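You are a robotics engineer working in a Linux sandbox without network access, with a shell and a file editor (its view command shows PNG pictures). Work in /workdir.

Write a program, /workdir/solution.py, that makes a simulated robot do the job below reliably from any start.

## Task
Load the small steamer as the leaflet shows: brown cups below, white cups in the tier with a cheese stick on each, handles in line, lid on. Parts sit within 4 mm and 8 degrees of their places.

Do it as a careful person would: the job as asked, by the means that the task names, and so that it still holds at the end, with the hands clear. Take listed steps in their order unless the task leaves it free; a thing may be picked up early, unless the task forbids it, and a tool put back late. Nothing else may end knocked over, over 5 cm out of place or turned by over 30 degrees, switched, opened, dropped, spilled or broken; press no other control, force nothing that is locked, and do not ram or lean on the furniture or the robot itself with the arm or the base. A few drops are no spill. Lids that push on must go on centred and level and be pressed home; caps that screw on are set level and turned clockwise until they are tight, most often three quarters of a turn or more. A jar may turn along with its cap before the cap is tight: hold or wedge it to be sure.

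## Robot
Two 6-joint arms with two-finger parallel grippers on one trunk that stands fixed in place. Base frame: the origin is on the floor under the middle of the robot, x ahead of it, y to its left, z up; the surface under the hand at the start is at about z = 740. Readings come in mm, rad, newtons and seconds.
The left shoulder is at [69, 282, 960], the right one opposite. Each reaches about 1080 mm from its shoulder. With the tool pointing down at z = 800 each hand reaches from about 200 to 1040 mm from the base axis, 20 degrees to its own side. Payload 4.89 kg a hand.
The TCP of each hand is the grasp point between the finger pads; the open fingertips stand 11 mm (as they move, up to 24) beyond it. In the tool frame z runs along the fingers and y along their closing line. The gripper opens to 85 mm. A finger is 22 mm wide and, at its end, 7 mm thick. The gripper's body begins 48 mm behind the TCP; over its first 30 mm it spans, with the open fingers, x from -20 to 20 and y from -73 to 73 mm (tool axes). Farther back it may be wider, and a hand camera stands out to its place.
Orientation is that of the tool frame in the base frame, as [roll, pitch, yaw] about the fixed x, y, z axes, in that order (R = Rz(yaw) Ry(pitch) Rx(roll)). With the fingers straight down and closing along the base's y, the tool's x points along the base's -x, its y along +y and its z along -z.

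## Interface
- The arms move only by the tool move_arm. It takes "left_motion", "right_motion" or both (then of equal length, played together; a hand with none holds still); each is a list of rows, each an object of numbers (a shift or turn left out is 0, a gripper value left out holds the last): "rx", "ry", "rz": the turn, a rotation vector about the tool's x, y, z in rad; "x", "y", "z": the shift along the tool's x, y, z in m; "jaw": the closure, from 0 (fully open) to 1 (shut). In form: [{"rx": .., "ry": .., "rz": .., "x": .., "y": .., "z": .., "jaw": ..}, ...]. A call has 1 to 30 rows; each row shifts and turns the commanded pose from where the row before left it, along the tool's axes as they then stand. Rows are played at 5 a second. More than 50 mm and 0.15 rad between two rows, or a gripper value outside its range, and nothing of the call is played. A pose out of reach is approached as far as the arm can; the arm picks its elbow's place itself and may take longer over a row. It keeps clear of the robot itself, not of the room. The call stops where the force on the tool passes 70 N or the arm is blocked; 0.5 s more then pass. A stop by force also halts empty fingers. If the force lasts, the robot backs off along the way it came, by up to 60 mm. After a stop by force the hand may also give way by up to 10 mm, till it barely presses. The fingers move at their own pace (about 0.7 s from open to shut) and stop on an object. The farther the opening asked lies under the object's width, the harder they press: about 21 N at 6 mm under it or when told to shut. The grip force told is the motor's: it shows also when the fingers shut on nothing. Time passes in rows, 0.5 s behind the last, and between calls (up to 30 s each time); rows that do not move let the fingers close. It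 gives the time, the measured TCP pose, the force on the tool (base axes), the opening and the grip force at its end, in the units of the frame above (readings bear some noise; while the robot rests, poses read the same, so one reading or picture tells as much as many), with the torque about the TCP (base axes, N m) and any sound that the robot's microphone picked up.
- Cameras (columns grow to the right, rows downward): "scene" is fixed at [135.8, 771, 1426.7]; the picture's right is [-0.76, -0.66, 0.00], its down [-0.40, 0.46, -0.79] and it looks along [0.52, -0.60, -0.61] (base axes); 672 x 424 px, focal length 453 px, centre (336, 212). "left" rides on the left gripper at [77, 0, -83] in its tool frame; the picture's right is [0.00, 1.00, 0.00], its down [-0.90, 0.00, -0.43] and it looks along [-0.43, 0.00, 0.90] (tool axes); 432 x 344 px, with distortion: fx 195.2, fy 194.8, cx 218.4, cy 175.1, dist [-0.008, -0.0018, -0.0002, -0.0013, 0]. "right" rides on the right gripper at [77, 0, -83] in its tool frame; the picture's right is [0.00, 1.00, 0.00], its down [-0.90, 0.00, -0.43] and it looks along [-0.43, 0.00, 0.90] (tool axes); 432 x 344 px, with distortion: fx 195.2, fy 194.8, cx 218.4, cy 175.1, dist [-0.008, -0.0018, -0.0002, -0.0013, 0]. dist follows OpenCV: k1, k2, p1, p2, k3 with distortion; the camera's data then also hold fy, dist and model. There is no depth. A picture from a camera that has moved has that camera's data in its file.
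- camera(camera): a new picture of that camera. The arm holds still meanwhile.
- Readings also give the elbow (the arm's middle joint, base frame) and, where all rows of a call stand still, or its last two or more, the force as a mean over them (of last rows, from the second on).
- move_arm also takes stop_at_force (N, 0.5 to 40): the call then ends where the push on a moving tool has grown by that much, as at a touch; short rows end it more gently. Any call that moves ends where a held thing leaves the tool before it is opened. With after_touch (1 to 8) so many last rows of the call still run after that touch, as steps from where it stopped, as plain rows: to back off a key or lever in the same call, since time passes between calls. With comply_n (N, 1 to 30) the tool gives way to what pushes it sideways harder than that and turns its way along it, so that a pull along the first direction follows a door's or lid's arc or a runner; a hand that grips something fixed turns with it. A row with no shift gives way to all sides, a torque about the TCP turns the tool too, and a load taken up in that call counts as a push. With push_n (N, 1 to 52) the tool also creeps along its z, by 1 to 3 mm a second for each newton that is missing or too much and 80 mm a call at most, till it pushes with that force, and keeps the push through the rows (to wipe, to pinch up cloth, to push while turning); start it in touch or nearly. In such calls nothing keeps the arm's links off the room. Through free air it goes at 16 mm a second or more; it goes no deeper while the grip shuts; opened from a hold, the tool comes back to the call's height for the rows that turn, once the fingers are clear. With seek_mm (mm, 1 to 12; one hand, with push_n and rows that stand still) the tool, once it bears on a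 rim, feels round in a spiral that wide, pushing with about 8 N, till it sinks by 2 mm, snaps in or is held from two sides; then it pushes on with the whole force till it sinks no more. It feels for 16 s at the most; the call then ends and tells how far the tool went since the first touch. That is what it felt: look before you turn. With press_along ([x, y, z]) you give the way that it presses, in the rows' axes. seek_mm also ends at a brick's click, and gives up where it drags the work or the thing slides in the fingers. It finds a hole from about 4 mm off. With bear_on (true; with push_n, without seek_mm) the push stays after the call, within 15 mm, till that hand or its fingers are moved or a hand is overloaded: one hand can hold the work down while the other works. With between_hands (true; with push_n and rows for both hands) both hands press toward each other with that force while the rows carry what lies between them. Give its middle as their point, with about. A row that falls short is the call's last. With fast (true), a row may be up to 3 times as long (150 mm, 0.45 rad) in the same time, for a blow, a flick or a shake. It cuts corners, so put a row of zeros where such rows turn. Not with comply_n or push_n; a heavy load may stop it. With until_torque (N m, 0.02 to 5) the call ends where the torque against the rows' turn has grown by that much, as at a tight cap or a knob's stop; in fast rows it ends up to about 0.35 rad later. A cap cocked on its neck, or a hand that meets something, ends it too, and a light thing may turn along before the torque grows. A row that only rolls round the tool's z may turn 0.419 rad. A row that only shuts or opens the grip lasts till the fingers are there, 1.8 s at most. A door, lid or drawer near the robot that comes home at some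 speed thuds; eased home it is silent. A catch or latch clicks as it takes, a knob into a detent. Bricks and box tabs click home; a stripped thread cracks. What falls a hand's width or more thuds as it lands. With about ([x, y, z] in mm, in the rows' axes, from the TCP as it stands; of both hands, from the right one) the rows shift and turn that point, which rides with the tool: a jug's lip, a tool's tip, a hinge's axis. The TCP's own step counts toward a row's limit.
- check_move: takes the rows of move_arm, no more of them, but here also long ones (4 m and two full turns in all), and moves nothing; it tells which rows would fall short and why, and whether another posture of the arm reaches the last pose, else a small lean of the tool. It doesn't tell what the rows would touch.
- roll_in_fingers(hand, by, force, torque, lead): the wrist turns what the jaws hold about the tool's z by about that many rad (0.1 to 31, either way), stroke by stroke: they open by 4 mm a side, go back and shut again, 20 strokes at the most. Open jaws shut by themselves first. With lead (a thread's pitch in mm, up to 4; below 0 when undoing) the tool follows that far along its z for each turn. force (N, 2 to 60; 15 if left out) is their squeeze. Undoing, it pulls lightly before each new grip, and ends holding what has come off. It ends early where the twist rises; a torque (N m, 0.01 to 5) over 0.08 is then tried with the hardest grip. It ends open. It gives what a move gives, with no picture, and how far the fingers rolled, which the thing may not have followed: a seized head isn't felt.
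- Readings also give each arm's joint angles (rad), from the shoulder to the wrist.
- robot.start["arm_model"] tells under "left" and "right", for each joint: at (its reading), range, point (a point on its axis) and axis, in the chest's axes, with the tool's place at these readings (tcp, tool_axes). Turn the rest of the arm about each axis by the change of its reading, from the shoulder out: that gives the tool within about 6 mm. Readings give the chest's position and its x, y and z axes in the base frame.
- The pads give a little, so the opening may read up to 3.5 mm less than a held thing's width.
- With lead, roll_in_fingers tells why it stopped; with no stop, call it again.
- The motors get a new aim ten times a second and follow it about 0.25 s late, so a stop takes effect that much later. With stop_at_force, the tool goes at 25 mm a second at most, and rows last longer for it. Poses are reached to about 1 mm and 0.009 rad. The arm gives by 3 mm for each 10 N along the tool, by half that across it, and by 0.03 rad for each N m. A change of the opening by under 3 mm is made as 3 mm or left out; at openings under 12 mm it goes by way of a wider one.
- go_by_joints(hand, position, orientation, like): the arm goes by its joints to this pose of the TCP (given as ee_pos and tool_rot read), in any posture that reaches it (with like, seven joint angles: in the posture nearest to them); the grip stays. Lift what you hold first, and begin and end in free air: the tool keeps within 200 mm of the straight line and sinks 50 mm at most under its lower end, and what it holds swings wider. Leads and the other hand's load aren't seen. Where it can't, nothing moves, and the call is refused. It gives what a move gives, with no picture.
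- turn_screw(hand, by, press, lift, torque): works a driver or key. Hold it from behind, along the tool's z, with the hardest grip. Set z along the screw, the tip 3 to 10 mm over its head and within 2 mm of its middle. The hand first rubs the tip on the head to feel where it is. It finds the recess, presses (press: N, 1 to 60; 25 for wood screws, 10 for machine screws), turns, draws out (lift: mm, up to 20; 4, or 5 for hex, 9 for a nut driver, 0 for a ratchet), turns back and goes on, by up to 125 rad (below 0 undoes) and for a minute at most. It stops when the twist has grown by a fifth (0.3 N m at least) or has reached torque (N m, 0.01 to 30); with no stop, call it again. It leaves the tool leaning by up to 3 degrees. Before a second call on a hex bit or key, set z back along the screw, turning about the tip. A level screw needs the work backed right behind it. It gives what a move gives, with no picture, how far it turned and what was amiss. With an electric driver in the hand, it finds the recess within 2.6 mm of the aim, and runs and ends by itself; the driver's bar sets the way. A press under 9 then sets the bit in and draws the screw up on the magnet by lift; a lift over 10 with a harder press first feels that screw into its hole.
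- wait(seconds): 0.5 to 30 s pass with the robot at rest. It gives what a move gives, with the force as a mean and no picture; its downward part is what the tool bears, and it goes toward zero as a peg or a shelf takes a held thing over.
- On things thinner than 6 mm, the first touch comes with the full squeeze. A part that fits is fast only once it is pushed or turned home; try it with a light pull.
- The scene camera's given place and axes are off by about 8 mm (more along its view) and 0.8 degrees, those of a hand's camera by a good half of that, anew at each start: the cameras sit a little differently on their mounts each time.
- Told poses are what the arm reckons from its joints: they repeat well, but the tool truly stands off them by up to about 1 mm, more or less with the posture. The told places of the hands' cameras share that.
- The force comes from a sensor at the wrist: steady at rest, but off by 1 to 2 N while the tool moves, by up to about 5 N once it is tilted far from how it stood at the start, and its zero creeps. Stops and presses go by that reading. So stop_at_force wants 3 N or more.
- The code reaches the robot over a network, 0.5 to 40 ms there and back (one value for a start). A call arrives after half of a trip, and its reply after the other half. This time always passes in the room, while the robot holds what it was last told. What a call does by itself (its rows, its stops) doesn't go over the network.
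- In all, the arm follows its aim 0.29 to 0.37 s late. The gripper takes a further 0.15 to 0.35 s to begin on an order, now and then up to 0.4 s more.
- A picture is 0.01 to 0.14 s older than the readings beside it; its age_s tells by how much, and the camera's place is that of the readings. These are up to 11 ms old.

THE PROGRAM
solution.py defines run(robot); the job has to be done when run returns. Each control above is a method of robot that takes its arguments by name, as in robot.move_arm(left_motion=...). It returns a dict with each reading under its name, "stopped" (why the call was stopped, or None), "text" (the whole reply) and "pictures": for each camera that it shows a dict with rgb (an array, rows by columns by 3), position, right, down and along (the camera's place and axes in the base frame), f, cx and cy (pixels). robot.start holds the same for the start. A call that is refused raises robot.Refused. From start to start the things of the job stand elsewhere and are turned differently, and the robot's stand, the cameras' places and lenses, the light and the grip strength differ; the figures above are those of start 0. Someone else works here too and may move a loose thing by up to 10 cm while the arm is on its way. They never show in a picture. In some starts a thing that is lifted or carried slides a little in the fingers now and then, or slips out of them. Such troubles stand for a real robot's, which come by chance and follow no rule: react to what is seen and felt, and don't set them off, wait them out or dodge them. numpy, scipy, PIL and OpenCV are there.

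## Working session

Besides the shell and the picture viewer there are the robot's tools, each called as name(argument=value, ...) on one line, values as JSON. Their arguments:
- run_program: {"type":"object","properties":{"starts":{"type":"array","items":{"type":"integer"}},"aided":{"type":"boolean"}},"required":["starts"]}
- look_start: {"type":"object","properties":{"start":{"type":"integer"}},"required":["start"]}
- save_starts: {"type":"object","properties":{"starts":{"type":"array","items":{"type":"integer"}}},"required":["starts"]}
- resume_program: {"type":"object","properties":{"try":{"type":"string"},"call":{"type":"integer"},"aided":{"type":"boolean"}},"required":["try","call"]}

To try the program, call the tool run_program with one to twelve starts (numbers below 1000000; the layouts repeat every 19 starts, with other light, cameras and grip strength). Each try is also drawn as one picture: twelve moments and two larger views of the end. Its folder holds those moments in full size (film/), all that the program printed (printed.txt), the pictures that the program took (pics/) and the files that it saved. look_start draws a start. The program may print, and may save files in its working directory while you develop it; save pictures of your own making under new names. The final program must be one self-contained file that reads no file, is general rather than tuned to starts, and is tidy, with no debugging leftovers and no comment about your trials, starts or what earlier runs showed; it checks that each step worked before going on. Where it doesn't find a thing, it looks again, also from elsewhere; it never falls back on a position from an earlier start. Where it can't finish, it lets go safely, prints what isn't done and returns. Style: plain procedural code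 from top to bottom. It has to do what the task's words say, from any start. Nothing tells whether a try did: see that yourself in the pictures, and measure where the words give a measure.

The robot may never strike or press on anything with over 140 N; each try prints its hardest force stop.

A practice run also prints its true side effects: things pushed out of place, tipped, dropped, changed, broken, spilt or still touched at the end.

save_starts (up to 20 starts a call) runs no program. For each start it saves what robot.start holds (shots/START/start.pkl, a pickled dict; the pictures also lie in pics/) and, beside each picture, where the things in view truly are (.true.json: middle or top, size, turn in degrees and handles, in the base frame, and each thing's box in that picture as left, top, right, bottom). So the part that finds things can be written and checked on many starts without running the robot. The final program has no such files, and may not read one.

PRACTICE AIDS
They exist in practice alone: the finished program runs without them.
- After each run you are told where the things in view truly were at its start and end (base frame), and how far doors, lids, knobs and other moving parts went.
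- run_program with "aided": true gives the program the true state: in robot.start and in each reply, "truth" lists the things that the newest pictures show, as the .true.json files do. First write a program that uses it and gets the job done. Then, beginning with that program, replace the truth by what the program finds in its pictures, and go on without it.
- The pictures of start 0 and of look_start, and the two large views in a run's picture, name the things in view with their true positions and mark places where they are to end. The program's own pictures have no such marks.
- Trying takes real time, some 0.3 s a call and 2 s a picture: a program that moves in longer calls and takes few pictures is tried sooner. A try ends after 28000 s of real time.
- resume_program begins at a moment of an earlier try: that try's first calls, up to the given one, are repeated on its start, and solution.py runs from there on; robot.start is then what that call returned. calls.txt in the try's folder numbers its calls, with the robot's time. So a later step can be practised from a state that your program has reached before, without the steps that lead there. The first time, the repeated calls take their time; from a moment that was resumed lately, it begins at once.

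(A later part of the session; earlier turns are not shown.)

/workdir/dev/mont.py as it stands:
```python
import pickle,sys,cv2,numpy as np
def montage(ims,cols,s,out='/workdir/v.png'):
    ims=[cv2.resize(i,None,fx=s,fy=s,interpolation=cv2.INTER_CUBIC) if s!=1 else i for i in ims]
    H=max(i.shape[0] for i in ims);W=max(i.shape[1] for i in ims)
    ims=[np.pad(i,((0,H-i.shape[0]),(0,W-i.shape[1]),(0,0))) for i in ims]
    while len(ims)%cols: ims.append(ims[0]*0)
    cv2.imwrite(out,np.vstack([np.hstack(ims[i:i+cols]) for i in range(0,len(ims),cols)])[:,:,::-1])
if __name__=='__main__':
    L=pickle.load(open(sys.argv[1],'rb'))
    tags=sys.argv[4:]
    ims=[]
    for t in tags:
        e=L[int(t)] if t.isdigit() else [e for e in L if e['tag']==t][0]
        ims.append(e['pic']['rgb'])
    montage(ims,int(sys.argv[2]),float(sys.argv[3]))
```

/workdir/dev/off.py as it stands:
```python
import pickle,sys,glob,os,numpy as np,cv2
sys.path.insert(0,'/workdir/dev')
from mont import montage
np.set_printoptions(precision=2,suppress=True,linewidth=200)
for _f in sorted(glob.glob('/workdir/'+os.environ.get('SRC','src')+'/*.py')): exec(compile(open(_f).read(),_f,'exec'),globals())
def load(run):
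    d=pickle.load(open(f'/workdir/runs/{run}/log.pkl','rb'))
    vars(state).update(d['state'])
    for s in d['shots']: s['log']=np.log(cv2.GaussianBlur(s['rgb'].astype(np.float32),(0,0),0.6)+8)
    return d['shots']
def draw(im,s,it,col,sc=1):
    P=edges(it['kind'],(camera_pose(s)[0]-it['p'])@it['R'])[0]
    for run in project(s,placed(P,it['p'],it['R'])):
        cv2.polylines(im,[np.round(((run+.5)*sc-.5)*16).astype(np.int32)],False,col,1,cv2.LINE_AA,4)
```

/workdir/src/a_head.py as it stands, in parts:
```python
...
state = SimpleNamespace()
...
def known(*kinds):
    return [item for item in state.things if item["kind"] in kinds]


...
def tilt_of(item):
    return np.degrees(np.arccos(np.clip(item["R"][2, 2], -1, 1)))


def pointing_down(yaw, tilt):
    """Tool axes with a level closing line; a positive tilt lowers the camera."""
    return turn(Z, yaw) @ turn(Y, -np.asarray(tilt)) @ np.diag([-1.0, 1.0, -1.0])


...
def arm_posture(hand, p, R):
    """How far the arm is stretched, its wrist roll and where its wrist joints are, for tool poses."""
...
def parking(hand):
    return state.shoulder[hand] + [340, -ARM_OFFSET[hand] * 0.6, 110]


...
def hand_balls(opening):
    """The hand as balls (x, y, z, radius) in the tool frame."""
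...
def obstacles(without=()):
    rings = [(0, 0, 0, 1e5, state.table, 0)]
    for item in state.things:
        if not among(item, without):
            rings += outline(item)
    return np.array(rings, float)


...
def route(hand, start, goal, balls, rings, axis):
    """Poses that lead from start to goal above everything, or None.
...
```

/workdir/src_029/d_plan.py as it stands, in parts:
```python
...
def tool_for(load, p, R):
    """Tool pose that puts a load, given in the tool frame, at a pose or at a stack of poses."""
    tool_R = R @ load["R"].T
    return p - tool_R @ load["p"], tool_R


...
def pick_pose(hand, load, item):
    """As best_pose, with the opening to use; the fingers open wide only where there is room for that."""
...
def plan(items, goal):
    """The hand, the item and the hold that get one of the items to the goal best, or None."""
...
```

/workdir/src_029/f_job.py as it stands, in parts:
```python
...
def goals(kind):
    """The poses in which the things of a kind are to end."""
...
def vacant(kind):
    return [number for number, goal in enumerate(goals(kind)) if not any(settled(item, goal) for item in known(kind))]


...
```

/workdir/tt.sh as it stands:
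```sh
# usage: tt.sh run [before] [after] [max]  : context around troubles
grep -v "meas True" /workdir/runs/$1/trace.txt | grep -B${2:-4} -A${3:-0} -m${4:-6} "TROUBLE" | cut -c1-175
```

run_program(starts=[39,40,41,42,43,44,45,46,47,48,49,50], aided=true)

```text
start 39: the program ran to its end; ended at 865 s after 433 calls; force stops 0; side effects: none; picture: runs/030_start39/film.png
truly, at the start (base frame, mm): small steamer pot middle [876.0, 78.0, 814.0], turned -90.0 degrees; small steamer tier middle [879.0, 393.0, 785.0], turned -68.0 degrees; small steamer lid middle [879.0, -227.0, 806.0], turned -90.0 degrees; brown batter cup middle [655.0, 304.0, 767.0], turned -78.0 degrees; white batter cup middle [618.0, -105.0, 767.0], turned 154.0 degrees; cheese stick middle [734.0, 127.0, 757.0], turned -43.0 degrees; brown batter cup middle [623.0, 390.0, 767.0], turned -25.0 degrees; white batter cup middle [651.0, -247.0, 767.0], turned -90.0 degrees; cheese stick middle [734.0, 182.0, 757.0], turned -157.0 degrees; brown batter cup middle [651.0, 483.0, 767.0], turned -90.0 degrees; white batter cup middle [651.0, -327.0, 767.0], turned -90.0 degrees; cheese stick middle [671.0, -46.0, 757.0], turned 160.0 degrees; brown batter cup middle [729.0, 323.0, 767.0], turned -90.0 degrees; white batter cup middle [729.0, -167.0, 767.0], turned -90.0 degrees; cheese stick middle [676.0, 2.0, 757.0], turned -136.0 degrees; brown batter cup middle [729.0, 403.0, 767.0], turned -90.0 degrees
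truly, at the end (base frame, mm): small steamer pot middle [876.0, 78.0, 814.0], turned -90.0 degrees; small steamer tier middle [877.0, 78.0, 900.0], turned -90.0 degrees; small steamer lid middle [877.0, 78.0, 978.0], turned -75.0 degrees; brown batter cup middle [928.0, 49.0, 837.0], turned -10.0 degrees; white batter cup middle [928.0, 108.0, 886.0], turned 154.0 degrees; cheese stick middle [824.0, 50.0, 901.0], turned -150.0 degrees; white batter cup middle [875.0, 139.0, 886.0], turned -112.0 degrees; cheese stick middle [877.0, 18.0, 901.0], turned -89.0 degrees; white batter cup middle [876.0, 18.0, 886.0], turned -119.0 degrees; cheese stick middle [929.0, 107.0, 901.0], turned -150.0 degrees; white batter cup middle [929.0, 48.0, 886.0], turned -105.0 degrees; cheese stick middle [929.0, 48.0, 901.0], turned 151.0 degrees; white batter cup middle [824.0, 108.0, 886.0], turned -82.0 degrees; cheese stick middle [826.0, 108.0, 901.0], turned 150.0 degrees; white batter cup middle [824.0, 49.0, 886.0], turned -142.0 degrees; cheese stick middle [877.0, 137.0, 901.0], turned 90.0 degrees
Trouble: the left hand did not get to [877. 139. 939.]: stopped in row 5 (left hand): the held thing left the tool; the commanded pose is now the measured one.
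cpu 87.0

start 40: the program ran to its end; ended at 911 s after 459 calls; force stops 0; side effects: none; picture: runs/030_start40/film.png
truly, at the start (base frame, mm): small steamer pot middle [873.0, -63.0, 814.0], turned -91.0 degrees; small steamer tier middle [879.0, 252.0, 785.0], turned -69.0 degrees; small steamer lid middle [873.0, -368.0, 806.0], turned -91.0 degrees; brown batter cup middle [650.0, 184.0, 767.0], turned -91.0 degrees; white batter cup middle [633.0, -347.0, 767.0], turned 83.0 degrees; cheese stick middle [665.0, -8.0, 757.0], turned -99.0 degrees; brown batter cup middle [651.0, 264.0, 767.0], turned -91.0 degrees; white batter cup middle [649.0, -232.0, 767.0], turned -7.0 degrees; cheese stick middle [669.0, 125.0, 757.0], turned -15.0 degrees; brown batter cup middle [652.0, 344.0, 767.0], turned -91.0 degrees; white batter cup middle [616.0, -477.0, 767.0], turned -145.0 degrees; cheese stick middle [627.0, -25.0, 757.0], turned 148.0 degrees; brown batter cup middle [728.0, 184.0, 767.0], turned -91.0 degrees; white batter cup middle [723.0, -306.0, 767.0], turned -91.0 degrees; cheese stick middle [681.0, -52.0, 757.0], turned 19.0 degrees; brown batter cup middle [729.0, 264.0, 767.0], turned -91.0 degrees
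truly, at the end (base frame, mm): small steamer pot middle [873.0, -63.0, 814.0], turned -91.0 degrees; small steamer tier middle [873.0, -63.0, 900.0], turned -90.0 degrees; small steamer lid middle [873.0, -63.0, 978.0], turned -91.0 degrees; cheese stick middle [875.0, -3.0, 901.0], turned -90.0 degrees; cheese stick middle [875.0, -123.0, 901.0], turned 90.0 degrees; cheese stick middle [820.0, -31.0, 901.0], turned -30.0 degrees; cheese stick middle [821.0, -92.0, 901.0], turned -150.0 degrees
Trouble: the brown cup is not where it was.
Trouble: the right hand did not get to [822. -94. 994.]: stopped in row 2 (right hand): the held thing left the tool; the commanded pose is now the measured one.
Trouble: the stick has slipped out.
cpu 100.6

start 41: the program ran to its end; ended at 1034 s after 533 calls; force stops 0; side effects: none; picture: runs/030_start41/film.png
truly, at the start (base frame, mm): small steamer pot middle [865.0, -72.0, 814.0], turned 177.0 degrees; small steamer tier middle [779.0, 293.0, 785.0], turned -68.0 degrees; small steamer lid middle [779.0, -327.0, 806.0], turned -90.0 degrees; brown batter cup middle [551.0, 223.0, 767.0], turned -90.0 degrees; white batter cup middle [554.0, -219.0, 767.0], turned -27.0 degrees; cheese stick middle [544.0, 33.0, 757.0], turned -114.0 degrees; brown batter cup middle [515.0, 91.0, 767.0], turned 15.0 degrees; white batter cup middle [529.0, -341.0, 767.0], turned -68.0 degrees; cheese stick middle [610.0, 70.0, 757.0], turned -163.0 degrees; brown batter cup middle [551.0, 383.0, 767.0], turned -90.0 degrees; white batter cup middle [553.0, -446.0, 767.0], turned 95.0 degrees; cheese stick middle [610.0, 1.0, 757.0], turned 169.0 degrees; brown batter cup middle [629.0, 223.0, 767.0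], turned -90.0 degrees; white batter cup middle [532.0, -92.0, 767.0], turned -26.0 degrees; cheese stick middle [611.0, -92.0, 757.0], turned 77.0 degrees; brown batter cup middle [575.0, 303.0, 767.0], turned 111.0 degrees
truly, at the end (base frame, mm): small steamer pot middle [865.0, -72.0, 814.0], turned 177.0 degrees; small steamer tier middle [865.0, -72.0, 900.0], turned -3.0 degrees; white batter cup middle [832.0, -121.0, 886.0], turned -95.0 degrees; cheese stick middle [898.0, -21.0, 901.0], turned -123.0 degrees; white batter cup middle [892.0, -127.0, 886.0], turned -10.0 degrees; cheese stick middle [840.0, -18.0, 901.0], turned -63.0 degrees; white batter cup middle [899.0, -20.0, 886.0], turned 152.0 degrees; cheese stick middle [832.0, -124.0, 901.0], turned -122.0 degrees; brown batter cup middle [925.0, -77.0, 837.0], turned -84.0 degrees; white batter cup middle [924.0, -75.0, 886.0], turned -22.0 degrees; cheese stick middle [892.0, -126.0, 901.0], turned 117.0 degrees; white batter cup middle [805.0, -68.0, 886.0], turned -63.0 degrees; white batter cup middle [837.0, -17.0, 886.0], turned -85.0 degrees; cheese stick middle [925.0, -74.0, 901.0], turned -3.0 degrees; purple puto pack middle [696.0, -735.0, 762.0], turned 3.0 degrees
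Trouble: the brown cup is not where it was.
Trouble: the white cup did not go down into its place.
Trouble: the right hand did not get to [ 892. -127.  983.]: stopped in row 2 (right hand): the held thing left the tool; the commanded pose is now the measured one.
Trouble: the stick has slipped out.
cpu 99.8

start 42: the program ran to its end; ended at 894 s after 442 calls; force stops 0; side effects: none; picture: runs/030_start42/film.png
truly, at the start (base frame, mm): small steamer pot middle [871.0, 78.0, 814.0], turned -91.0 degrees; small steamer tier middle [880.0, 393.0, 785.0], turned -69.0 degrees; small steamer lid middle [952.0, -203.0, 806.0], turned -179.0 degrees; brown batter cup middle [644.0, 278.0, 767.0], turned -2.0 degrees; white batter cup middle [640.0, -94.0, 767.0], turned -16.0 degrees; cheese stick middle [689.0, 205.0, 757.0], turned -20.0 degrees; brown batter cup middle [626.0, 416.0, 767.0], turned -123.0 degrees; white batter cup middle [639.0, -242.0, 767.0], turned -91.0 degrees; cheese stick middle [647.0, 225.0, 757.0], turned 9.0 degrees; brown batter cup middle [654.0, 488.0, 767.0], turned -91.0 degrees; white batter cup middle [622.0, -333.0, 767.0], turned -132.0 degrees; cheese stick middle [709.0, -55.0, 757.0], turned 65.0 degrees; brown batter cup middle [729.0, 326.0, 767.0], turned -91.0 degrees; white batter cup middle [661.0, -171.0, 767.0], turned 74.0 degrees; cheese stick middle [696.0, -101.0, 757.0], turned -103.0 degrees; brown batter cup middle [730.0, 406.0, 767.0], turned -91.0 degrees
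truly, at the end (base frame, mm): small steamer pot middle [871.0, 78.0, 814.0], turned -91.0 degrees; small steamer tier middle [871.0, 79.0, 900.0], turned -91.0 degrees; small steamer lid middle [871.0, 80.0, 978.0], turned 158.0 degrees; purple puto pack middle [796.0, -635.0, 762.0], turned 3.0 degrees; white puto pack middle [796.0, -730.0, 762.0], turned -2.0 degrees
Trouble: the white cup did not go down into its place.
cpu 77.4

start 43: the program ran to its end; ended at 920 s after 467 calls; force stops 0; side effects: none; picture: runs/030_start43/film.png
truly, at the start (base frame, mm): small steamer pot middle [747.0, -11.0, 814.0], turned -180.0 degrees; small steamer tier middle [779.0, 293.0, 785.0], turned -68.0 degrees; small steamer lid middle [839.0, -285.0, 806.0], turned 171.0 degrees; brown batter cup middle [549.0, 190.0, 767.0], turned 42.0 degrees; white batter cup middle [517.0, -333.0, 767.0], turned 61.0 degrees; cheese stick middle [573.0, 103.0, 757.0], turned -86.0 degrees; brown batter cup middle [521.0, 290.0, 767.0], turned 130.0 degrees; white batter cup middle [594.0, -181.0, 767.0], turned 156.0 degrees; cheese stick middle [573.0, 53.0, 757.0], turned -96.0 degrees; brown batter cup middle [544.0, 379.0, 767.0], turned -40.0 degrees; white batter cup middle [529.0, -421.0, 767.0], turned 44.0 degrees; cheese stick middle [561.0, -102.0, 757.0], turned -13.0 degrees; brown batter cup middle [629.0, 223.0, 767.0], turned -90.0 degrees; white batter cup middle [649.0, -279.0, 767.0], turned 174.0 degrees; cheese stick middle [484.0, 91.0, 745.0], turned -88.0 degrees; brown batter cup middle [629.0, 303.0, 767.0], turned -90.0 degrees
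truly, at the end (base frame, mm): small steamer pot middle [747.0, -11.0, 814.0], turned -180.0 degrees; small steamer tier middle [746.0, -11.0, 900.0], turned -180.0 degrees; small steamer lid middle [747.0, -12.0, 978.0], turned 172.0 degrees; purple puto pack middle [696.0, -735.0, 762.0], turned 3.0 degrees
Trouble: the stick has slipped out.
Trouble: the stick has slipped out.
cpu 92.4

start 44: the program ran to its end; ended at 746 s after 319 calls; force stops 0; side effects: none; picture: runs/030_start44/film.png
truly, at the start (base frame, mm): small steamer pot middle [876.0, -22.0, 814.0], turned -90.0 degrees; small steamer tier middle [879.0, 293.0, 785.0], turned -68.0 degrees; small steamer lid middle [936.0, -316.0, 806.0], turned -86.0 degrees; brown batter cup middle [651.0, 223.0, 767.0], turned -90.0 degrees; white batter cup middle [712.0, -181.0, 767.0], turned -135.0 degrees; cheese stick middle [690.0, 147.0, 757.0], turned 65.0 degrees; brown batter cup middle [651.0, 303.0, 767.0], turned -90.0 degrees; white batter cup middle [581.0, -346.0, 761.0], turned 90.0 degrees; cheese stick middle [645.0, 160.0, 757.0], turned -142.0 degrees; brown batter cup middle [651.0, 383.0, 767.0], turned -90.0 degrees; white batter cup middle [665.0, -430.0, 767.0], turned -86.0 degrees; cheese stick middle [732.0, -25.0, 757.0], turned 97.0 degrees; brown batter cup middle [729.0, 223.0, 767.0], turned -90.0 degrees; white batter cup middle [612.0, -142.0, 767.0], turned 132.0 degrees; cheese stick middle [788.0, -324.0, 757.0], turned 108.0 degrees; brown batter cup middle [729.0, 303.0, 767.0], turned -90.0 degrees
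truly, at the end (base frame, mm): small steamer pot middle [876.0, -22.0, 814.0], turned -90.0 degrees; small steamer tier middle [876.0, -21.0, 900.0], turned -90.0 degrees; small steamer lid middle [936.0, -316.0, 806.0], turned -86.0 degrees; white batter cup middle [824.0, -51.0, 886.0], turned -81.0 degrees; cheese stick middle [690.0, 147.0, 757.0], turned 65.0 degrees; white batter cup middle [581.0, -346.0, 761.0], turned 90.0 degrees; cheese stick middle [645.0, 160.0, 757.0], turned -142.0 degrees; white batter cup middle [927.0, 9.0, 886.0], turned -34.0 degrees; cheese stick middle [732.0, -25.0, 757.0], turned 97.0 degrees; white batter cup middle [929.0, -51.0, 886.0], turned 132.0 degrees; cheese stick middle [788.0, -324.0, 757.0], turned 108.0 degrees; brown batter cup middle [824.0, 7.0, 837.0], turned -37.0 degrees; white batter cup middle [875.0, 40.0, 886.0], turned -74.0 degrees; cheese stick middle [618.0, 12.0, 757.0], turned -95.0 degrees; white batter cup middle [876.0, -81.0, 886.0], turned -74.0 degrees; cheese stick middle [730.0, -240.0, 757.0], turned -112.0 degrees
Trouble: a white cup is missing.
Trouble: the right hand has no way to [ 552. -348.  853.].
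Trouble: the right hand has no way to [ 552. -348.  853.].
Trouble: the right hand has no way to [ 552. -348.  853.].
Trouble: the right hand has no way to [ 552. -348.  853.].
Trouble: the right hand has no way to [ 552. -348.  853.].
Trouble: the right hand has no way to [ 552. -348.  853.].
Trouble: the right hand has no way to [ 552. -348.  853.].
Trouble: the right hand has no way to [ 552. -348.  853.].
Trouble: the right hand has no way to [ 552. -348.  853.].
Stopped: placing the white cup keeps failing. Not done: white cup, stick, lid.
cpu 117.3

start 45: the program ran to its end; ended at 845 s after 425 calls; force stops 0; side effects: none; picture: runs/030_start45/film.png
truly, at the start (base frame, mm): small steamer pot middle [826.0, 78.0, 814.0], turned -90.0 degrees; small steamer tier middle [829.0, 393.0, 785.0], turned -68.0 degrees; small steamer lid middle [829.0, -227.0, 806.0], turned -90.0 degrees; brown batter cup middle [601.0, 323.0, 767.0], turned -90.0 degrees; white batter cup middle [573.0, -170.0, 767.0], turned -42.0 degrees; cheese stick middle [636.0, 244.0, 757.0], turned -50.0 degrees; brown batter cup middle [569.0, 411.0, 767.0], turned -104.0 degrees; white batter cup middle [601.0, -247.0, 767.0], turned -90.0 degrees; cheese stick middle [664.0, 172.0, 757.0], turned -156.0 degrees; brown batter cup middle [601.0, 483.0, 767.0], turned -90.0 degrees; white batter cup middle [567.0, -348.0, 767.0], turned -47.0 degrees; cheese stick middle [675.0, -178.0, 757.0], turned 6.0 degrees; brown batter cup middle [679.0, 323.0, 767.0], turned -90.0 degrees; white batter cup middle [675.0, -119.0, 767.0], turned 72.0 degrees; cheese stick middle [588.0, 163.0, 757.0], turned -7.0 degrees; brown batter cup middle [679.0, 403.0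, 767.0], turned -90.0 degrees
truly, at the end (base frame, mm): small steamer pot middle [826.0, 78.0, 814.0], turned -90.0 degrees; small steamer tier middle [825.0, 78.0, 900.0], turned -90.0 degrees; small steamer lid middle [825.0, 78.0, 978.0], turned -75.0 degrees; white batter cup middle [825.0, 19.0, 886.0], turned -57.0 degrees; cheese stick middle [826.0, 138.0, 901.0], turned -90.0 degrees; white batter cup middle [877.0, 49.0, 886.0], turned -15.0 degrees; cheese stick middle [772.0, 48.0, 901.0], turned -150.0 degrees; white batter cup middle [773.0, 108.0, 886.0], turned -159.0 degrees; white batter cup middle [876.0, 108.0, 886.0], turned 64.0 degrees; cheese stick middle [877.0, 50.0, 901.0], turned -30.0 degrees; white batter cup middle [825.0, 138.0, 886.0], turned 97.0 degrees; cheese stick middle [876.0, 108.0, 901.0], turned -150.0 degrees; white batter cup middle [772.0, 47.0, 886.0], turned -38.0 degrees; cheese stick middle [825.0, 19.0, 901.0], turned 90.0 degrees; purple puto pack middle [746.0, -635.0, 762.0], turned 3.0 degrees; white puto pack middle [746.0, -730.0, 762.0], turned -2.0 degrees
Trouble: the brown cup is not where it was.
cpu 75.5

start 46: the program ran to its end; ended at 874 s after 440 calls; force stops 0; side effects: none; picture: runs/030_start46/film.png
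truly, at the start (base frame, mm): small steamer pot middle [776.0, 78.0, 814.0], turned -90.0 degrees; small steamer tier middle [779.0, 393.0, 785.0], turned -68.0 degrees; small steamer lid middle [776.0, -248.0, 806.0], turned -178.0 degrees; brown batter cup middle [551.0, 323.0, 767.0], turned -90.0 degrees; white batter cup middle [515.0, 46.0, 767.0], turned 60.0 degrees; cheese stick middle [561.0, 174.0, 757.0], turned -41.0 degrees; brown batter cup middle [551.0, 403.0, 767.0], turned -90.0 degrees; white batter cup middle [551.0, -247.0, 767.0], turned -90.0 degrees; cheese stick middle [555.0, 273.0, 757.0], turned -130.0 degrees; brown batter cup middle [551.0, 483.0, 767.0], turned -90.0 degrees; white batter cup middle [515.0, -51.0, 767.0], turned 47.0 degrees; cheese stick middle [576.0, -26.0, 757.0], turned -118.0 degrees; brown batter cup middle [629.0, 323.0, 767.0], turned -90.0 degrees; white batter cup middle [591.0, -160.0, 767.0], turned 165.0 degrees; cheese stick middle [609.0, 52.0, 757.0], turned 172.0 degrees; brown batter cup middle [629.0, 403.0, 767.0], turned -90.0 degrees
truly, at the end (base frame, mm): small steamer pot middle [776.0, 78.0, 814.0], turned -90.0 degrees; small steamer tier middle [776.0, 79.0, 900.0], turned -90.0 degrees; small steamer lid middle [776.0, 79.0, 978.0], turned -178.0 degrees; white batter cup middle [829.0, 109.0, 886.0], turned 66.0 degrees; cheese stick middle [777.0, 139.0, 901.0], turned -90.0 degrees; white batter cup middle [777.0, 19.0, 886.0], turned -112.0 degrees; cheese stick middle [777.0, 19.0, 901.0], turned -90.0 degrees; white batter cup middle [828.0, 50.0, 886.0], turned 11.0 degrees; cheese stick middle [828.0, 109.0, 901.0], turned -150.0 degrees; brown batter cup middle [829.0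, 108.0, 837.0], turned -90.0 degrees; white batter cup middle [776.0, 139.0, 886.0], turned 143.0 degrees; white batter cup middle [724.0, 51.0, 886.0], turned -70.0 degrees; cheese stick middle [725.0, 109.0, 901.0], turned 150.0 degrees; white batter cup middle [724.0, 109.0, 886.0], turned 35.0 degrees; cheese stick middle [828.0, 50.0, 901.0], turned 150.0 degrees; purple puto pack middle [696.0, -635.0, 762.0], turned 3.0 degrees
Trouble: the white cup was not gripped.
cpu 89.5

start 47: the program ran to its end; ended at 908 s after 445 calls; force stops 0; side effects: none; picture: runs/030_start47/film.png
truly, at the start (base frame, mm): small steamer pot middle [926.0, 78.0, 814.0], turned -90.0 degrees; small steamer tier middle [929.0, 393.0, 785.0], turned -68.0 degrees; small steamer lid middle [929.0, -227.0, 806.0], turned -90.0 degrees; brown batter cup middle [704.0, 276.0, 767.0], turned 61.0 degrees; white batter cup middle [701.0, -167.0, 767.0], turned -90.0 degrees; cheese stick middle [723.0, 203.0, 757.0], turned -86.0 degrees; brown batter cup middle [683.0, 396.0, 767.0], turned 51.0 degrees; white batter cup middle [701.0, -247.0, 767.0], turned -90.0 degrees; cheese stick middle [761.0, 172.0, 757.0], turned 29.0 degrees; brown batter cup middle [701.0, 483.0, 767.0], turned -90.0 degrees; white batter cup middle [683.0, -343.0, 767.0], turned 56.0 degrees; cheese stick middle [780.0, -4.0, 757.0], turned 124.0 degrees; brown batter cup middle [779.0, 323.0, 767.0], turned -90.0 degrees; white batter cup middle [779.0, -167.0, 767.0], turned -90.0 degrees; cheese stick middle [778.0, -96.0, 757.0], turned 83.0 degrees; brown batter cup middle [760.0, 78.0, 767.0], turned 176.0 degrees
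truly, at the end (base frame, mm): small steamer pot middle [926.0, 78.0, 814.0], turned -90.0 degrees; small steamer tier middle [927.0, 79.0, 900.0], turned -89.0 degrees; small steamer lid middle [928.0, 79.0, 978.0], turned -74.0 degrees; white batter cup middle [979.0, 50.0, 886.0], turned -29.0 degrees; white batter cup middle [926.0, 140.0, 886.0], turned -112.0 degrees; cheese stick middle [875.0, 48.0, 901.0], turned 30.0 degrees; white batter cup middle [927.0, 19.0, 886.0], turned 64.0 degrees; cheese stick middle [928.0, 20.0, 901.0], turned 90.0 degrees; white batter cup middle [980.0, 110.0, 886.0], turned -97.0 degrees; cheese stick middle [927.0, 140.0, 901.0], turned 90.0 degrees; white batter cup middle [874.0, 109.0, 886.0], turned -129.0 degrees; cheese stick middle [978.0, 51.0, 901.0], turned -30.0 degrees; white batter cup middle [875.0, 49.0, 886.0], turned -169.0 degrees; cheese stick middle [980.0, 109.0, 901.0], turned 30.0 degrees; purple puto pack middle [846.0, -635.0, 762.0], turned 3.0 degrees
Trouble: the brown cup was not gripped.
cpu 82.0

start 48: the program ran to its end; ended at 940 s after 453 calls; force stops 0; side effects: none; picture: runs/030_start48/film.png
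truly, at the start (base frame, mm): small steamer pot middle [926.0, 78.0, 814.0], turned -90.0 degrees; small steamer tier middle [929.0, 393.0, 785.0], turned -68.0 degrees; small steamer lid middle [929.0, -227.0, 806.0], turned -90.0 degrees; brown batter cup middle [693.0, 292.0, 767.0], turned 153.0 degrees; white batter cup middle [701.0, -167.0, 767.0], turned -90.0 degrees; cheese stick middle [713.0, 162.0, 757.0], turned 123.0 degrees; brown batter cup middle [701.0, 403.0, 767.0], turned -90.0 degrees; white batter cup middle [701.0, -247.0, 767.0], turned -90.0 degrees; cheese stick middle [771.0, 166.0, 757.0], turned 169.0 degrees; brown batter cup middle [701.0, 483.0, 767.0], turned -90.0 degrees; white batter cup middle [706.0, -351.0, 767.0], turned -33.0 degrees; cheese stick middle [667.0, -16.0, 757.0], turned 69.0 degrees; brown batter cup middle [779.0, 323.0, 767.0], turned -90.0 degrees; white batter cup middle [779.0, -167.0, 767.0], turned -90.0 degrees; cheese stick middle [781.0, 75.0, 757.0], turned 84.0 degrees; brown batter cup middle [779.0, 403.0, 767.0], turned -90.0 degrees
truly, at the end (base frame, mm): small steamer pot middle [926.0, 78.0, 814.0], turned -90.0 degrees; small steamer tier middle [927.0, 79.0, 900.0], turned -90.0 degrees; small steamer lid middle [926.0, 78.0, 978.0], turned -113.0 degrees; white batter cup middle [980.0, 110.0, 886.0], turned -120.0 degrees; cheese stick middle [980.0, 50.0, 901.0], turned 150.0 degrees; white batter cup middle [928.0, 139.0, 886.0], turned -90.0 degrees; cheese stick middle [980.0, 110.0, 901.0], turned -150.0 degrees; white batter cup middle [927.0, 19.0, 886.0], turned -55.0 degrees; cheese stick middle [928.0, 139.0, 901.0], turned 90.0 degrees; white batter cup middle [978.0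, 49.0, 886.0], turned -82.0 degrees; cheese stick middle [929.0, 20.0, 901.0], turned 91.0 degrees; white batter cup middle [873.0, 111.0, 886.0], turned -90.0 degrees; cheese stick middle [875.0, 50.0, 901.0], turned -150.0 degrees; white batter cup middle [875.0, 49.0, 886.0], turned -45.0 degrees; cheese stick middle [875.0, 111.0, 901.0], turned 150.0 degrees; purple puto pack middle [846.0, -635.0, 762.0], turned 3.0 degrees
Trouble: the brown cup is not where it was.
Trouble: the right hand did not get to [ 921.   73. 1067.]: stopped in row 4 (right hand): the held thing left the tool; the commanded pose is now the measured one.
Trouble: the lid is not where it was.
cpu 83.1

start 49: the program ran to its end; ended at 841 s after 411 calls; force stops 0; side effects: none; picture: runs/030_start49/film.png
truly, at the start (base frame, mm): small steamer pot middle [826.0, -22.0, 814.0], turned -90.0 degrees; small steamer tier middle [829.0, 293.0, 785.0], turned -68.0 degrees; small steamer lid middle [829.0, -327.0, 806.0], turned -90.0 degrees; brown batter cup middle [595.0, 160.0, 767.0], turned -6.0 degrees; white batter cup middle [609.0, -282.0, 767.0], turned 8.0 degrees; cheese stick middle [665.0, 48.0, 757.0], turned -44.0 degrees; brown batter cup middle [566.0, 316.0, 767.0], turned 91.0 degrees; white batter cup middle [616.0, -357.0, 767.0], turned 105.0 degrees; cheese stick middle [594.0, 105.0, 757.0], turned -36.0 degrees; brown batter cup middle [569.0, 403.0, 767.0], turned -153.0 degrees; white batter cup middle [601.0, -450.0, 767.0], turned 123.0 degrees; cheese stick middle [600.0, -183.0, 757.0], turned 162.0 degrees; brown batter cup middle [598.0, 232.0, 767.0], turned 90.0 degrees; white batter cup middle [679.0, -267.0, 767.0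], turned -90.0 degrees; cheese stick middle [586.0, -124.0, 757.0], turned 0.0 degrees; brown batter cup middle [679.0, 303.0, 767.0], turned -90.0 degrees
truly, at the end (base frame, mm): small steamer pot middle [826.0, -22.0, 814.0], turned -90.0 degrees; small steamer tier middle [825.0, -22.0, 900.0], turned -90.0 degrees; small steamer lid middle [826.0, -22.0, 978.0], turned -75.0 degrees; white batter cup middle [825.0, 39.0, 886.0], turned 38.0 degrees; cheese stick middle [773.0, 9.0, 901.0], turned -30.0 degrees; white batter cup middle [774.0, -51.0, 886.0], turned 143.0 degrees; cheese stick middle [877.0, -52.0, 901.0], turned -30.0 degrees; white batter cup middle [878.0, 8.0, 886.0], turned 175.0 degrees; cheese stick middle [826.0, 39.0, 901.0], turned 90.0 degrees; brown batter cup middle [878.0, 9.0, 837.0], turned 97.0 degrees; white batter cup middle [772.0, 9.0, 886.0], turned -127.0 degrees; cheese stick middle [878.0, 8.0, 901.0], turned 31.0 degrees; white batter cup middle [878.0, -51.0, 886.0], turned -127.0 degrees; cheese stick middle [827.0, -81.0, 901.0], turned -89.0 degrees; white batter cup middle [826.0, -81.0, 886.0], turned -75.0 degrees; cheese stick middle [774.0, -51.0, 901.0], turned 31.0 degrees
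cpu 73.6

start 50: the program ran to its end; ended at 855 s after 430 calls; force stops 0; side effects: none; picture: runs/030_start50/film.png
truly, at the start (base frame, mm): small steamer pot middle [822.0, -64.0, 814.0], turned -89.0 degrees; small steamer tier middle [821.0, 251.0, 785.0], turned -67.0 degrees; small steamer lid middle [886.0, -349.0, 806.0], turned -7.0 degrees; brown batter cup middle [594.0, 179.0, 767.0], turned -89.0 degrees; white batter cup middle [591.0, -321.0, 767.0], turned -32.0 degrees; cheese stick middle [593.0, 78.0, 757.0], turned 10.0 degrees; brown batter cup middle [566.0, 257.0, 767.0], turned 82.0 degrees; white batter cup middle [654.0, -238.0, 767.0], turned 41.0 degrees; cheese stick middle [642.0, -16.0, 757.0], turned 173.0 degrees; brown batter cup middle [592.0, 339.0, 767.0], turned -89.0 degrees; white batter cup middle [580.0, -476.0, 767.0], turned -134.0 degrees; cheese stick middle [581.0, -231.0, 757.0], turned 45.0 degrees; brown batter cup middle [672.0, 180.0, 767.0], turned -89.0 degrees; white batter cup middle [678.0, -310.0, 767.0], turned -89.0 degrees; cheese stick middle [590.0, -390.0, 757.0], turned 154.0 degrees; brown batter cup middle [671.0, 260.0, 767.0], turned -89.0 degrees
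truly, at the end (base frame, mm): small steamer pot middle [822.0, -64.0, 814.0], turned -89.0 degrees; small steamer tier middle [821.0, -63.0, 900.0], turned -89.0 degrees; small steamer lid middle [821.0, -63.0, 978.0], turned 1.0 degrees; white batter cup middle [768.0, -94.0, 886.0], turned 36.0 degrees; cheese stick middle [872.0, -33.0, 901.0], turned 31.0 degrees; white batter cup middle [874.0, -93.0, 886.0], turned 41.0 degrees; cheese stick middle [769.0, -34.0, 901.0], turned 151.0 degrees; white batter cup middle [872.0, -32.0, 886.0], turned -68.0 degrees; cheese stick middle [823.0, -123.0, 901.0], turned 91.0 degrees; white batter cup middle [769.0, -34.0, 886.0], turned -134.0 degrees; cheese stick middle [770.0, -94.0, 901.0], turned -149.0 degrees; white batter cup middle [821.0, -4.0, 886.0], turned -59.0 degrees; cheese stick middle [874.0, -92.0, 901.0], turned 151.0 degrees; white batter cup middle [822.0, -124.0, 886.0], turned -74.0 degrees; purple puto pack middle [746.0, -785.0, 762.0], turned 3.0 degrees
Trouble: the white cup has slipped out.
Trouble: a stick is missing.
cpu 93.0
```

```bash
cd /workdir; python3 ok.py 030 2>&1 | cut -c1-170; sh tt.sh 030_start44 3 14 2 | cut -c1-150; tail -8 runs/030_start41/trace.txt | cut -c1-150
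```

```text
030_start39 tier 1.0 z900 yaw+0.0 t0 | lid 0.0 z978 t0 | brown n5 2.0 z837-837 t0 | white n4 2.2 z886-886 t0 | stick n4 2.3 z901-901 t0 yaw1.0
030_start40 tier 0.0 z900 yaw+1.0 t0 | lid 0.0 z978 t0 | brown n5 1.6 z837-837 t0 | white n4 1.4 z886-886 t0 | stick n4 2.0 z901-901 t0 yaw0.0
030_start41 tier 0.0 z900 yaw+0.0 t0 | lid 2.0 z978 t0 | brown n5 1.9 z837-837 t0 | white n4 2.1 z886-886 t0 | stick n4 2.3 z901-901 t180 yaw1.0
030_start42 tier 1.0 z900 yaw+0.0 t0 | lid 1.0 z978 t0 | brown n5 1.5 z837-837 t0 | white n5 2.5 z886-886 t0 | stick n5 2.5 z901-901 t0 yaw0.0
030_start43 tier 1.0 z900 yaw+0.0 t0 | lid 1.4 z978 t0 | brown n5 1.4 z837-837 t0 | white n4 1.0 z886-886 t0 | stick n4 1.4 z901-901 t180 yaw1.0
030_start44 tier 1.0 z900 yaw+0.0 t0 | lid 301.0 z806 t0 | brown n5 1.4 z837-837 t0 | white n4 1.4 z886-886 t0 | stick n0 0.0 z0-0 t0 yaw0.0
030_start45 tier 1.0 z900 yaw+0.0 t0 | lid 0.0 z978 t0 | brown n5 2.0 z837-837 t0 | white n4 1.0 z886-886 t0 | stick n4 2.0 z901-901 t0 yaw0.0
030_start46 tier 1.0 z900 yaw+0.0 t0 | lid 0.0 z978 t0 | brown n5 1.4 z837-837 t0 | white n4 1.0 z886-886 t0 | stick n4 3.0 z901-901 t0 yaw0.0
030_start47 tier 1.4 z900 yaw+1.0 t0 | lid 1.0 z978 t0 | brown n5 1.0 z837-837 t0 | white n4 1.6 z886-886 t0 | stick n4 1.5 z901-901 t0 yaw1.0
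030_start48 tier 1.4 z900 yaw+0.0 t0 | lid 1.4 z978 t0 | brown n5 2.0 z837-837 t0 | white n4 1.4 z886-886 t0 | stick n4 2.2 z901-901 t0 yaw1.0
030_start49 tier 1.0 z900 yaw+0.0 t0 | lid 1.0 z978 t0 | brown n5 2.0 z837-837 t0 | white n4 1.4 z886-886 t0 | stick n4 1.4 z901-901 t0 yaw1.0
030_start50 tier 1.4 z900 yaw+0.0 t0 | lid 0.0 z978 t0 | brown n5 1.2 z837-837 t0 | white n4 1.6 z886-886 t0 | stick n4 1.0 z901-901 t0 yaw0.0
[258 s57 533]   load [ 0.  0. -0.] [0. 0. 0.] white cup [822.5 -50.7 955.7] [0.54, 0.55] err[-1.4  0.4  0.7] tilt 0/0
[262 s57 541]   jaw 54.6 -> 55.2 0.0 N z 909.6 F [-0.1, 0.2, 0.4]
[265 s58 544]   item [-0.2 -0.6 -0.3] white cup [823.1 -51.2 870.5] [0.56, 0.94] err[-0.9 -0.2 -0.5] tilt 0/0 GOAL d[-0.1 -0.6  0. ] yaw-0.0
[265 s58 544] TROUBLE a white cup is missing
[265 s58 544] RECOVER
[267 s59 551]   insp lid [ 935.1 -315.3  752. ] 0 err[-0.9  0.7  0.5] tilt 0/0 
[270 s60 564]   insp tier [875.6 -22.  870.7] 0 err[-0.4 -1.   0.1] yaw+0 tilt 0/0 GOAL d[-0.4  1.   0.2] yaw+0.3
[277 s63 593]   + NEW white cup [ 595.7 -344.1  758.3] [0.64, 0.99] err[-0.1  0.6 -0.4] tilt 81/81
[277 s63 593] PICK right white cup [ 595.7 -344.1  758.3] handicap 0.75 tilt 30 w 48.6
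[277 s63 593] TROUBLE the right hand has no way to [ 552. -348.  853.]
[277 s63 593] RECOVER
[279 s64 601]   insp lid [ 934.9 -314.8  752. ] 0 err[-1.1  1.2  0.5] tilt 0/0 
[281 s65 605]   insp tier [874.8 -20.6 870.8] 0 err[-1.2  0.4  0.2] yaw+0 tilt 0/0 GOAL d[-0.4  1.   0.2] yaw+0.3
[281 s65 605] PICK right white cup [ 595.7 -344.1  758.3] handicap 0.69 tilt 30 w 48.6
[281 s65 605] TROUBLE the right hand has no way to [ 552. -348.  853.]
[281 s65 605] RECOVER
[283 s66 610]   insp lid [ 935.3 -315.3  752. ] 0 err[-0.7  0.7  0.5] tilt 0/0 
[286 s67 623]   insp tier [875.5 -22.1 870.5] 0 err[-0.5 -1.1 -0.1] yaw+0 tilt 0/0 GOAL d[-0.4  1.   0.2] yaw+0.3
[286 s67 623] PICK right white cup [ 595.7 -344.1  758.3] handicap 0.75 tilt 30 w 48.6
[287 s67 632] TROUBLE the right hand has no way to [ 552. -348.  853.]
[287 s67 632] RECOVER
[289 s68 638]   insp lid [ 935.1 -315.2  752. ] 0 err[-0.9  0.8  0.5] tilt 0/0 
[291 s69 642]   insp tier [874.8 -20.4 871.1] 0 err[-1.2  0.6  0.5] yaw+0 tilt 0/0 GOAL d[-0.4  1.   0.2] yaw+0.3
[291 s69 642] PICK right white cup [ 595.7 -344.1  758.3] handicap 0.69 tilt 30 w 48.6
[516 s106 1007]   item [-0.1 -1.2  0. ] lid [ 778.6 -327.5  752. ] 0 err[-0.4 -0.5  0.5] tilt 0/0 
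[519 s106 1011]   jaw 20.0 -> 33.7 22.1 N z 864.1 F [-0.3, -0.8, 0.9]
[523 s107 1016]   load [-0. -0.  0.] [-0.  0.  0.] lid [863.  -71.  958.9] [0.45, 0.46] err[-1.2 -0.9  0.4] tilt 0/0
[527 s107 1024]   jaw 53.0 -> 53.6 0.0 N z 1036.3 F [-1.0, -0.9, 1.5]
[531 s108 1028]   meas True [ 0.7  1.3 -0.6] err[-0.3 -0.5 -1. ] tilt 0/0 [np.float64(0.43), np.float32(1.0)]
[531 s108 1028]   insp lid [864.8 -70.3 922.5] 0 err[-0.3 -0.5 -1. ] tilt 0/0 GOAL d[ 0.7  1.3 -0.6] yaw+0.0
[531 s108 1028] DONE lid
[531 s108 1028]       lid [864.8 -70.3 922.5] 0 err[-0.3 -0.5 -1. ] tilt 0/0 GOAL d[ 0.7  1.3 -0.6] yaw+0.0
```

View /workdir/runs/030_start41/film.png

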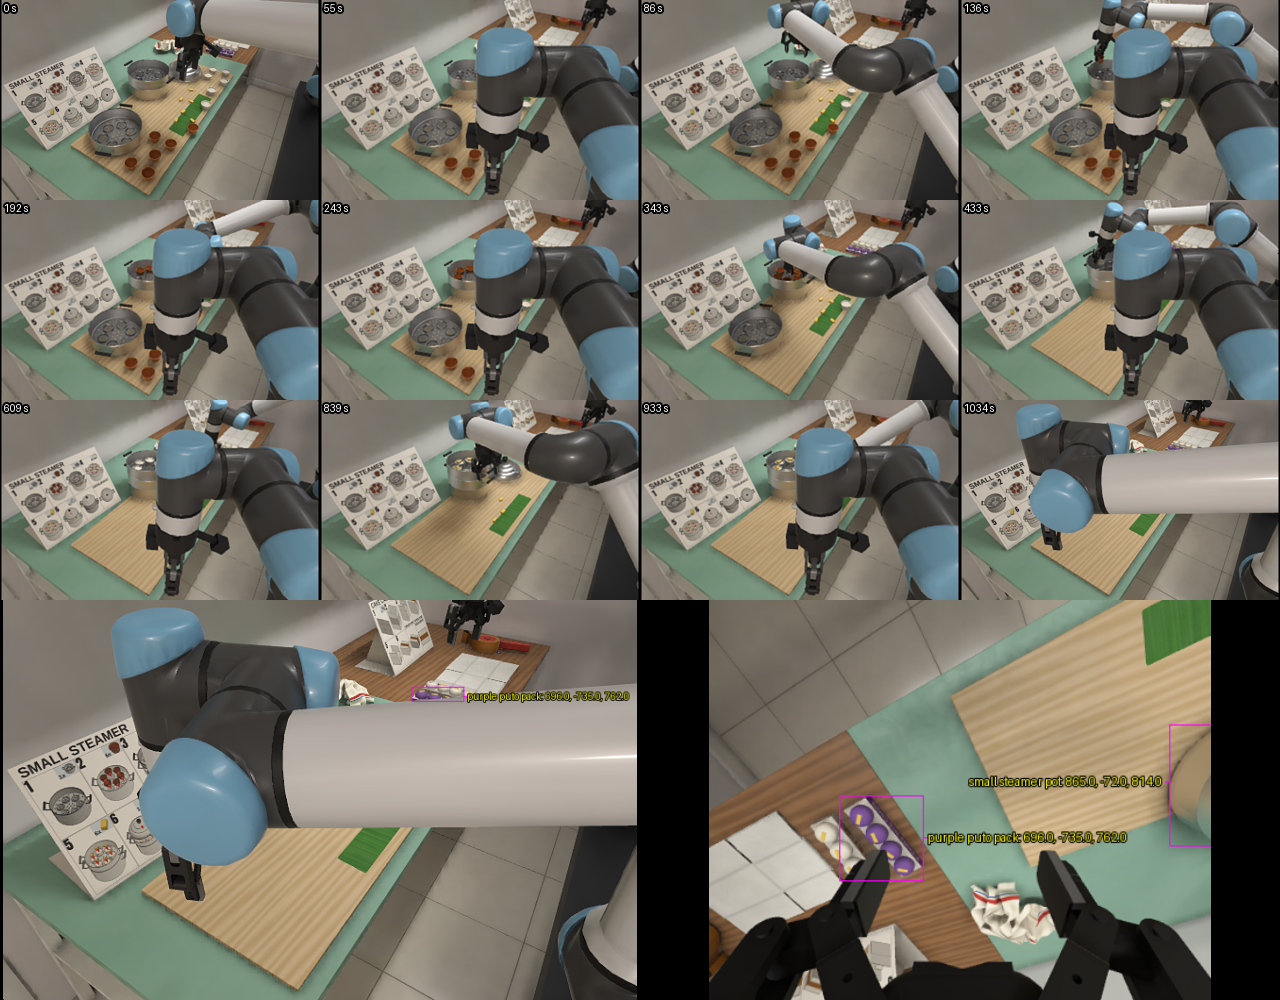

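```bash
cd /workdir; cat > t55.py <<'E'
exec(open('/workdir/dev/off.py').read())
S=load('030_start44'); s=S[63]; state.mount=s['mount']; state.done=s['done']; state.things=S[64]['things']; state.attempts=[]; state.held=None
def setpose(h,p,R): state.reading={**getattr(state,'reading',{}),h+'_ee_pos':p,h+'_tool_rot':Rotation.from_matrix(R).as_euler('xyz'),h+'_opening':85.}
setpose('left',parking('left'),pointing_down(27,0)); setpose('right',s['p'],s['R'])
it=[c for c in known('white cup') if tilt_of(c)>45][0]
print(it['R'][:,2], 'shoulder',state.shoulder)
g=goals('white cup')[vacant('white cup')[0]]
hand,item,load=plan([it],g)
c,frame,opening=pick_pose(hand,load,it)
p,R=tool_for(load,frame['p'],frame['R']); print(hand,c,p,R,arm_posture(hand,p+85*Z,R)[:2], arm_posture(hand,s['p'],s['R'])[:2])
_r=reachable
def reachable(hand,p,R,spare=0.):
    st,roll,j=arm_posture(hand,p,R); ok=_r(hand,p,R,spare)
    if p.ndim==2: print(len(p),'stretch',st.min().round(),st.max().round(),'roll',roll.min().round(),roll.max().round(),'droll',abs(np.diff(roll)).max().round(),'bad',(~ok).sum(),'zmax',p[:,2].max().round())
    return ok
rings=obstacles(); rings[:,3]+=rings[:,2]; rings[:,2]=0
print(route(hand,(s['p'],s['R']),(p+85*Z,R),hand_balls(85),rings,s['R']@Z) is not None)
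E
python3 t55.py
```

```text
[-0.98 -0.08  0.16] shoulder {'left': array([ 59.7, 420. , 959.8]), 'right': array([  59.7, -420. ,  959.8])}
right 0.42351521677731074 [ 551.53 -347.52  767.73] [[ 0.62  0.1   0.78]
 [ 0.17 -0.99  0.  ]
 [ 0.77  0.13 -0.63]] (np.float64(220.30844799400032), np.float64(162.87478029319735)) (np.float64(660.6636994110362), np.float64(-0.3598125020348734))
32 stretch 218.0 661.0 roll -178.0 176.0 droll 354.0 bad 4 zmax 943.0
32 stretch 218.0 661.0 roll -0.0 163.0 droll 6.0 bad 1 zmax 943.0
32 stretch 218.0 661.0 roll -179.0 175.0 droll 354.0 bad 4 zmax 943.0
32 stretch 218.0 661.0 roll -0.0 163.0 droll 6.0 bad 1 zmax 943.0
32 stretch 203.0 661.0 roll -174.0 180.0 droll 354.0 bad 9 zmax 943.0
32 stretch 205.0 661.0 roll -0.0 163.0 droll 6.0 bad 9 zmax 943.0
40 stretch 168.0 661.0 roll -172.0 179.0 droll 351.0 bad 14 zmax 943.0
40 stretch 170.0 661.0 roll -0.0 163.0 droll 7.0 bad 14 zmax 943.0
40 stretch 87.0 661.0 roll -179.0 171.0 droll 351.0 bad 18 zmax 943.0
40 stretch 92.0 661.0 roll -0.0 163.0 droll 7.0 bad 18 zmax 943.0
40 stretch 36.0 661.0 roll -178.0 167.0 droll 345.0 bad 22 zmax 943.0
40 stretch 46.0 661.0 roll -0.0 163.0 droll 26.0 bad 22 zmax 943.0
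45 stretch 40.0 661.0 roll -159.0 179.0 droll 337.0 bad 29 zmax 943.0
45 stretch 46.0 661.0 roll -0.0 163.0 droll 25.0 bad 29 zmax 943.0
False
```

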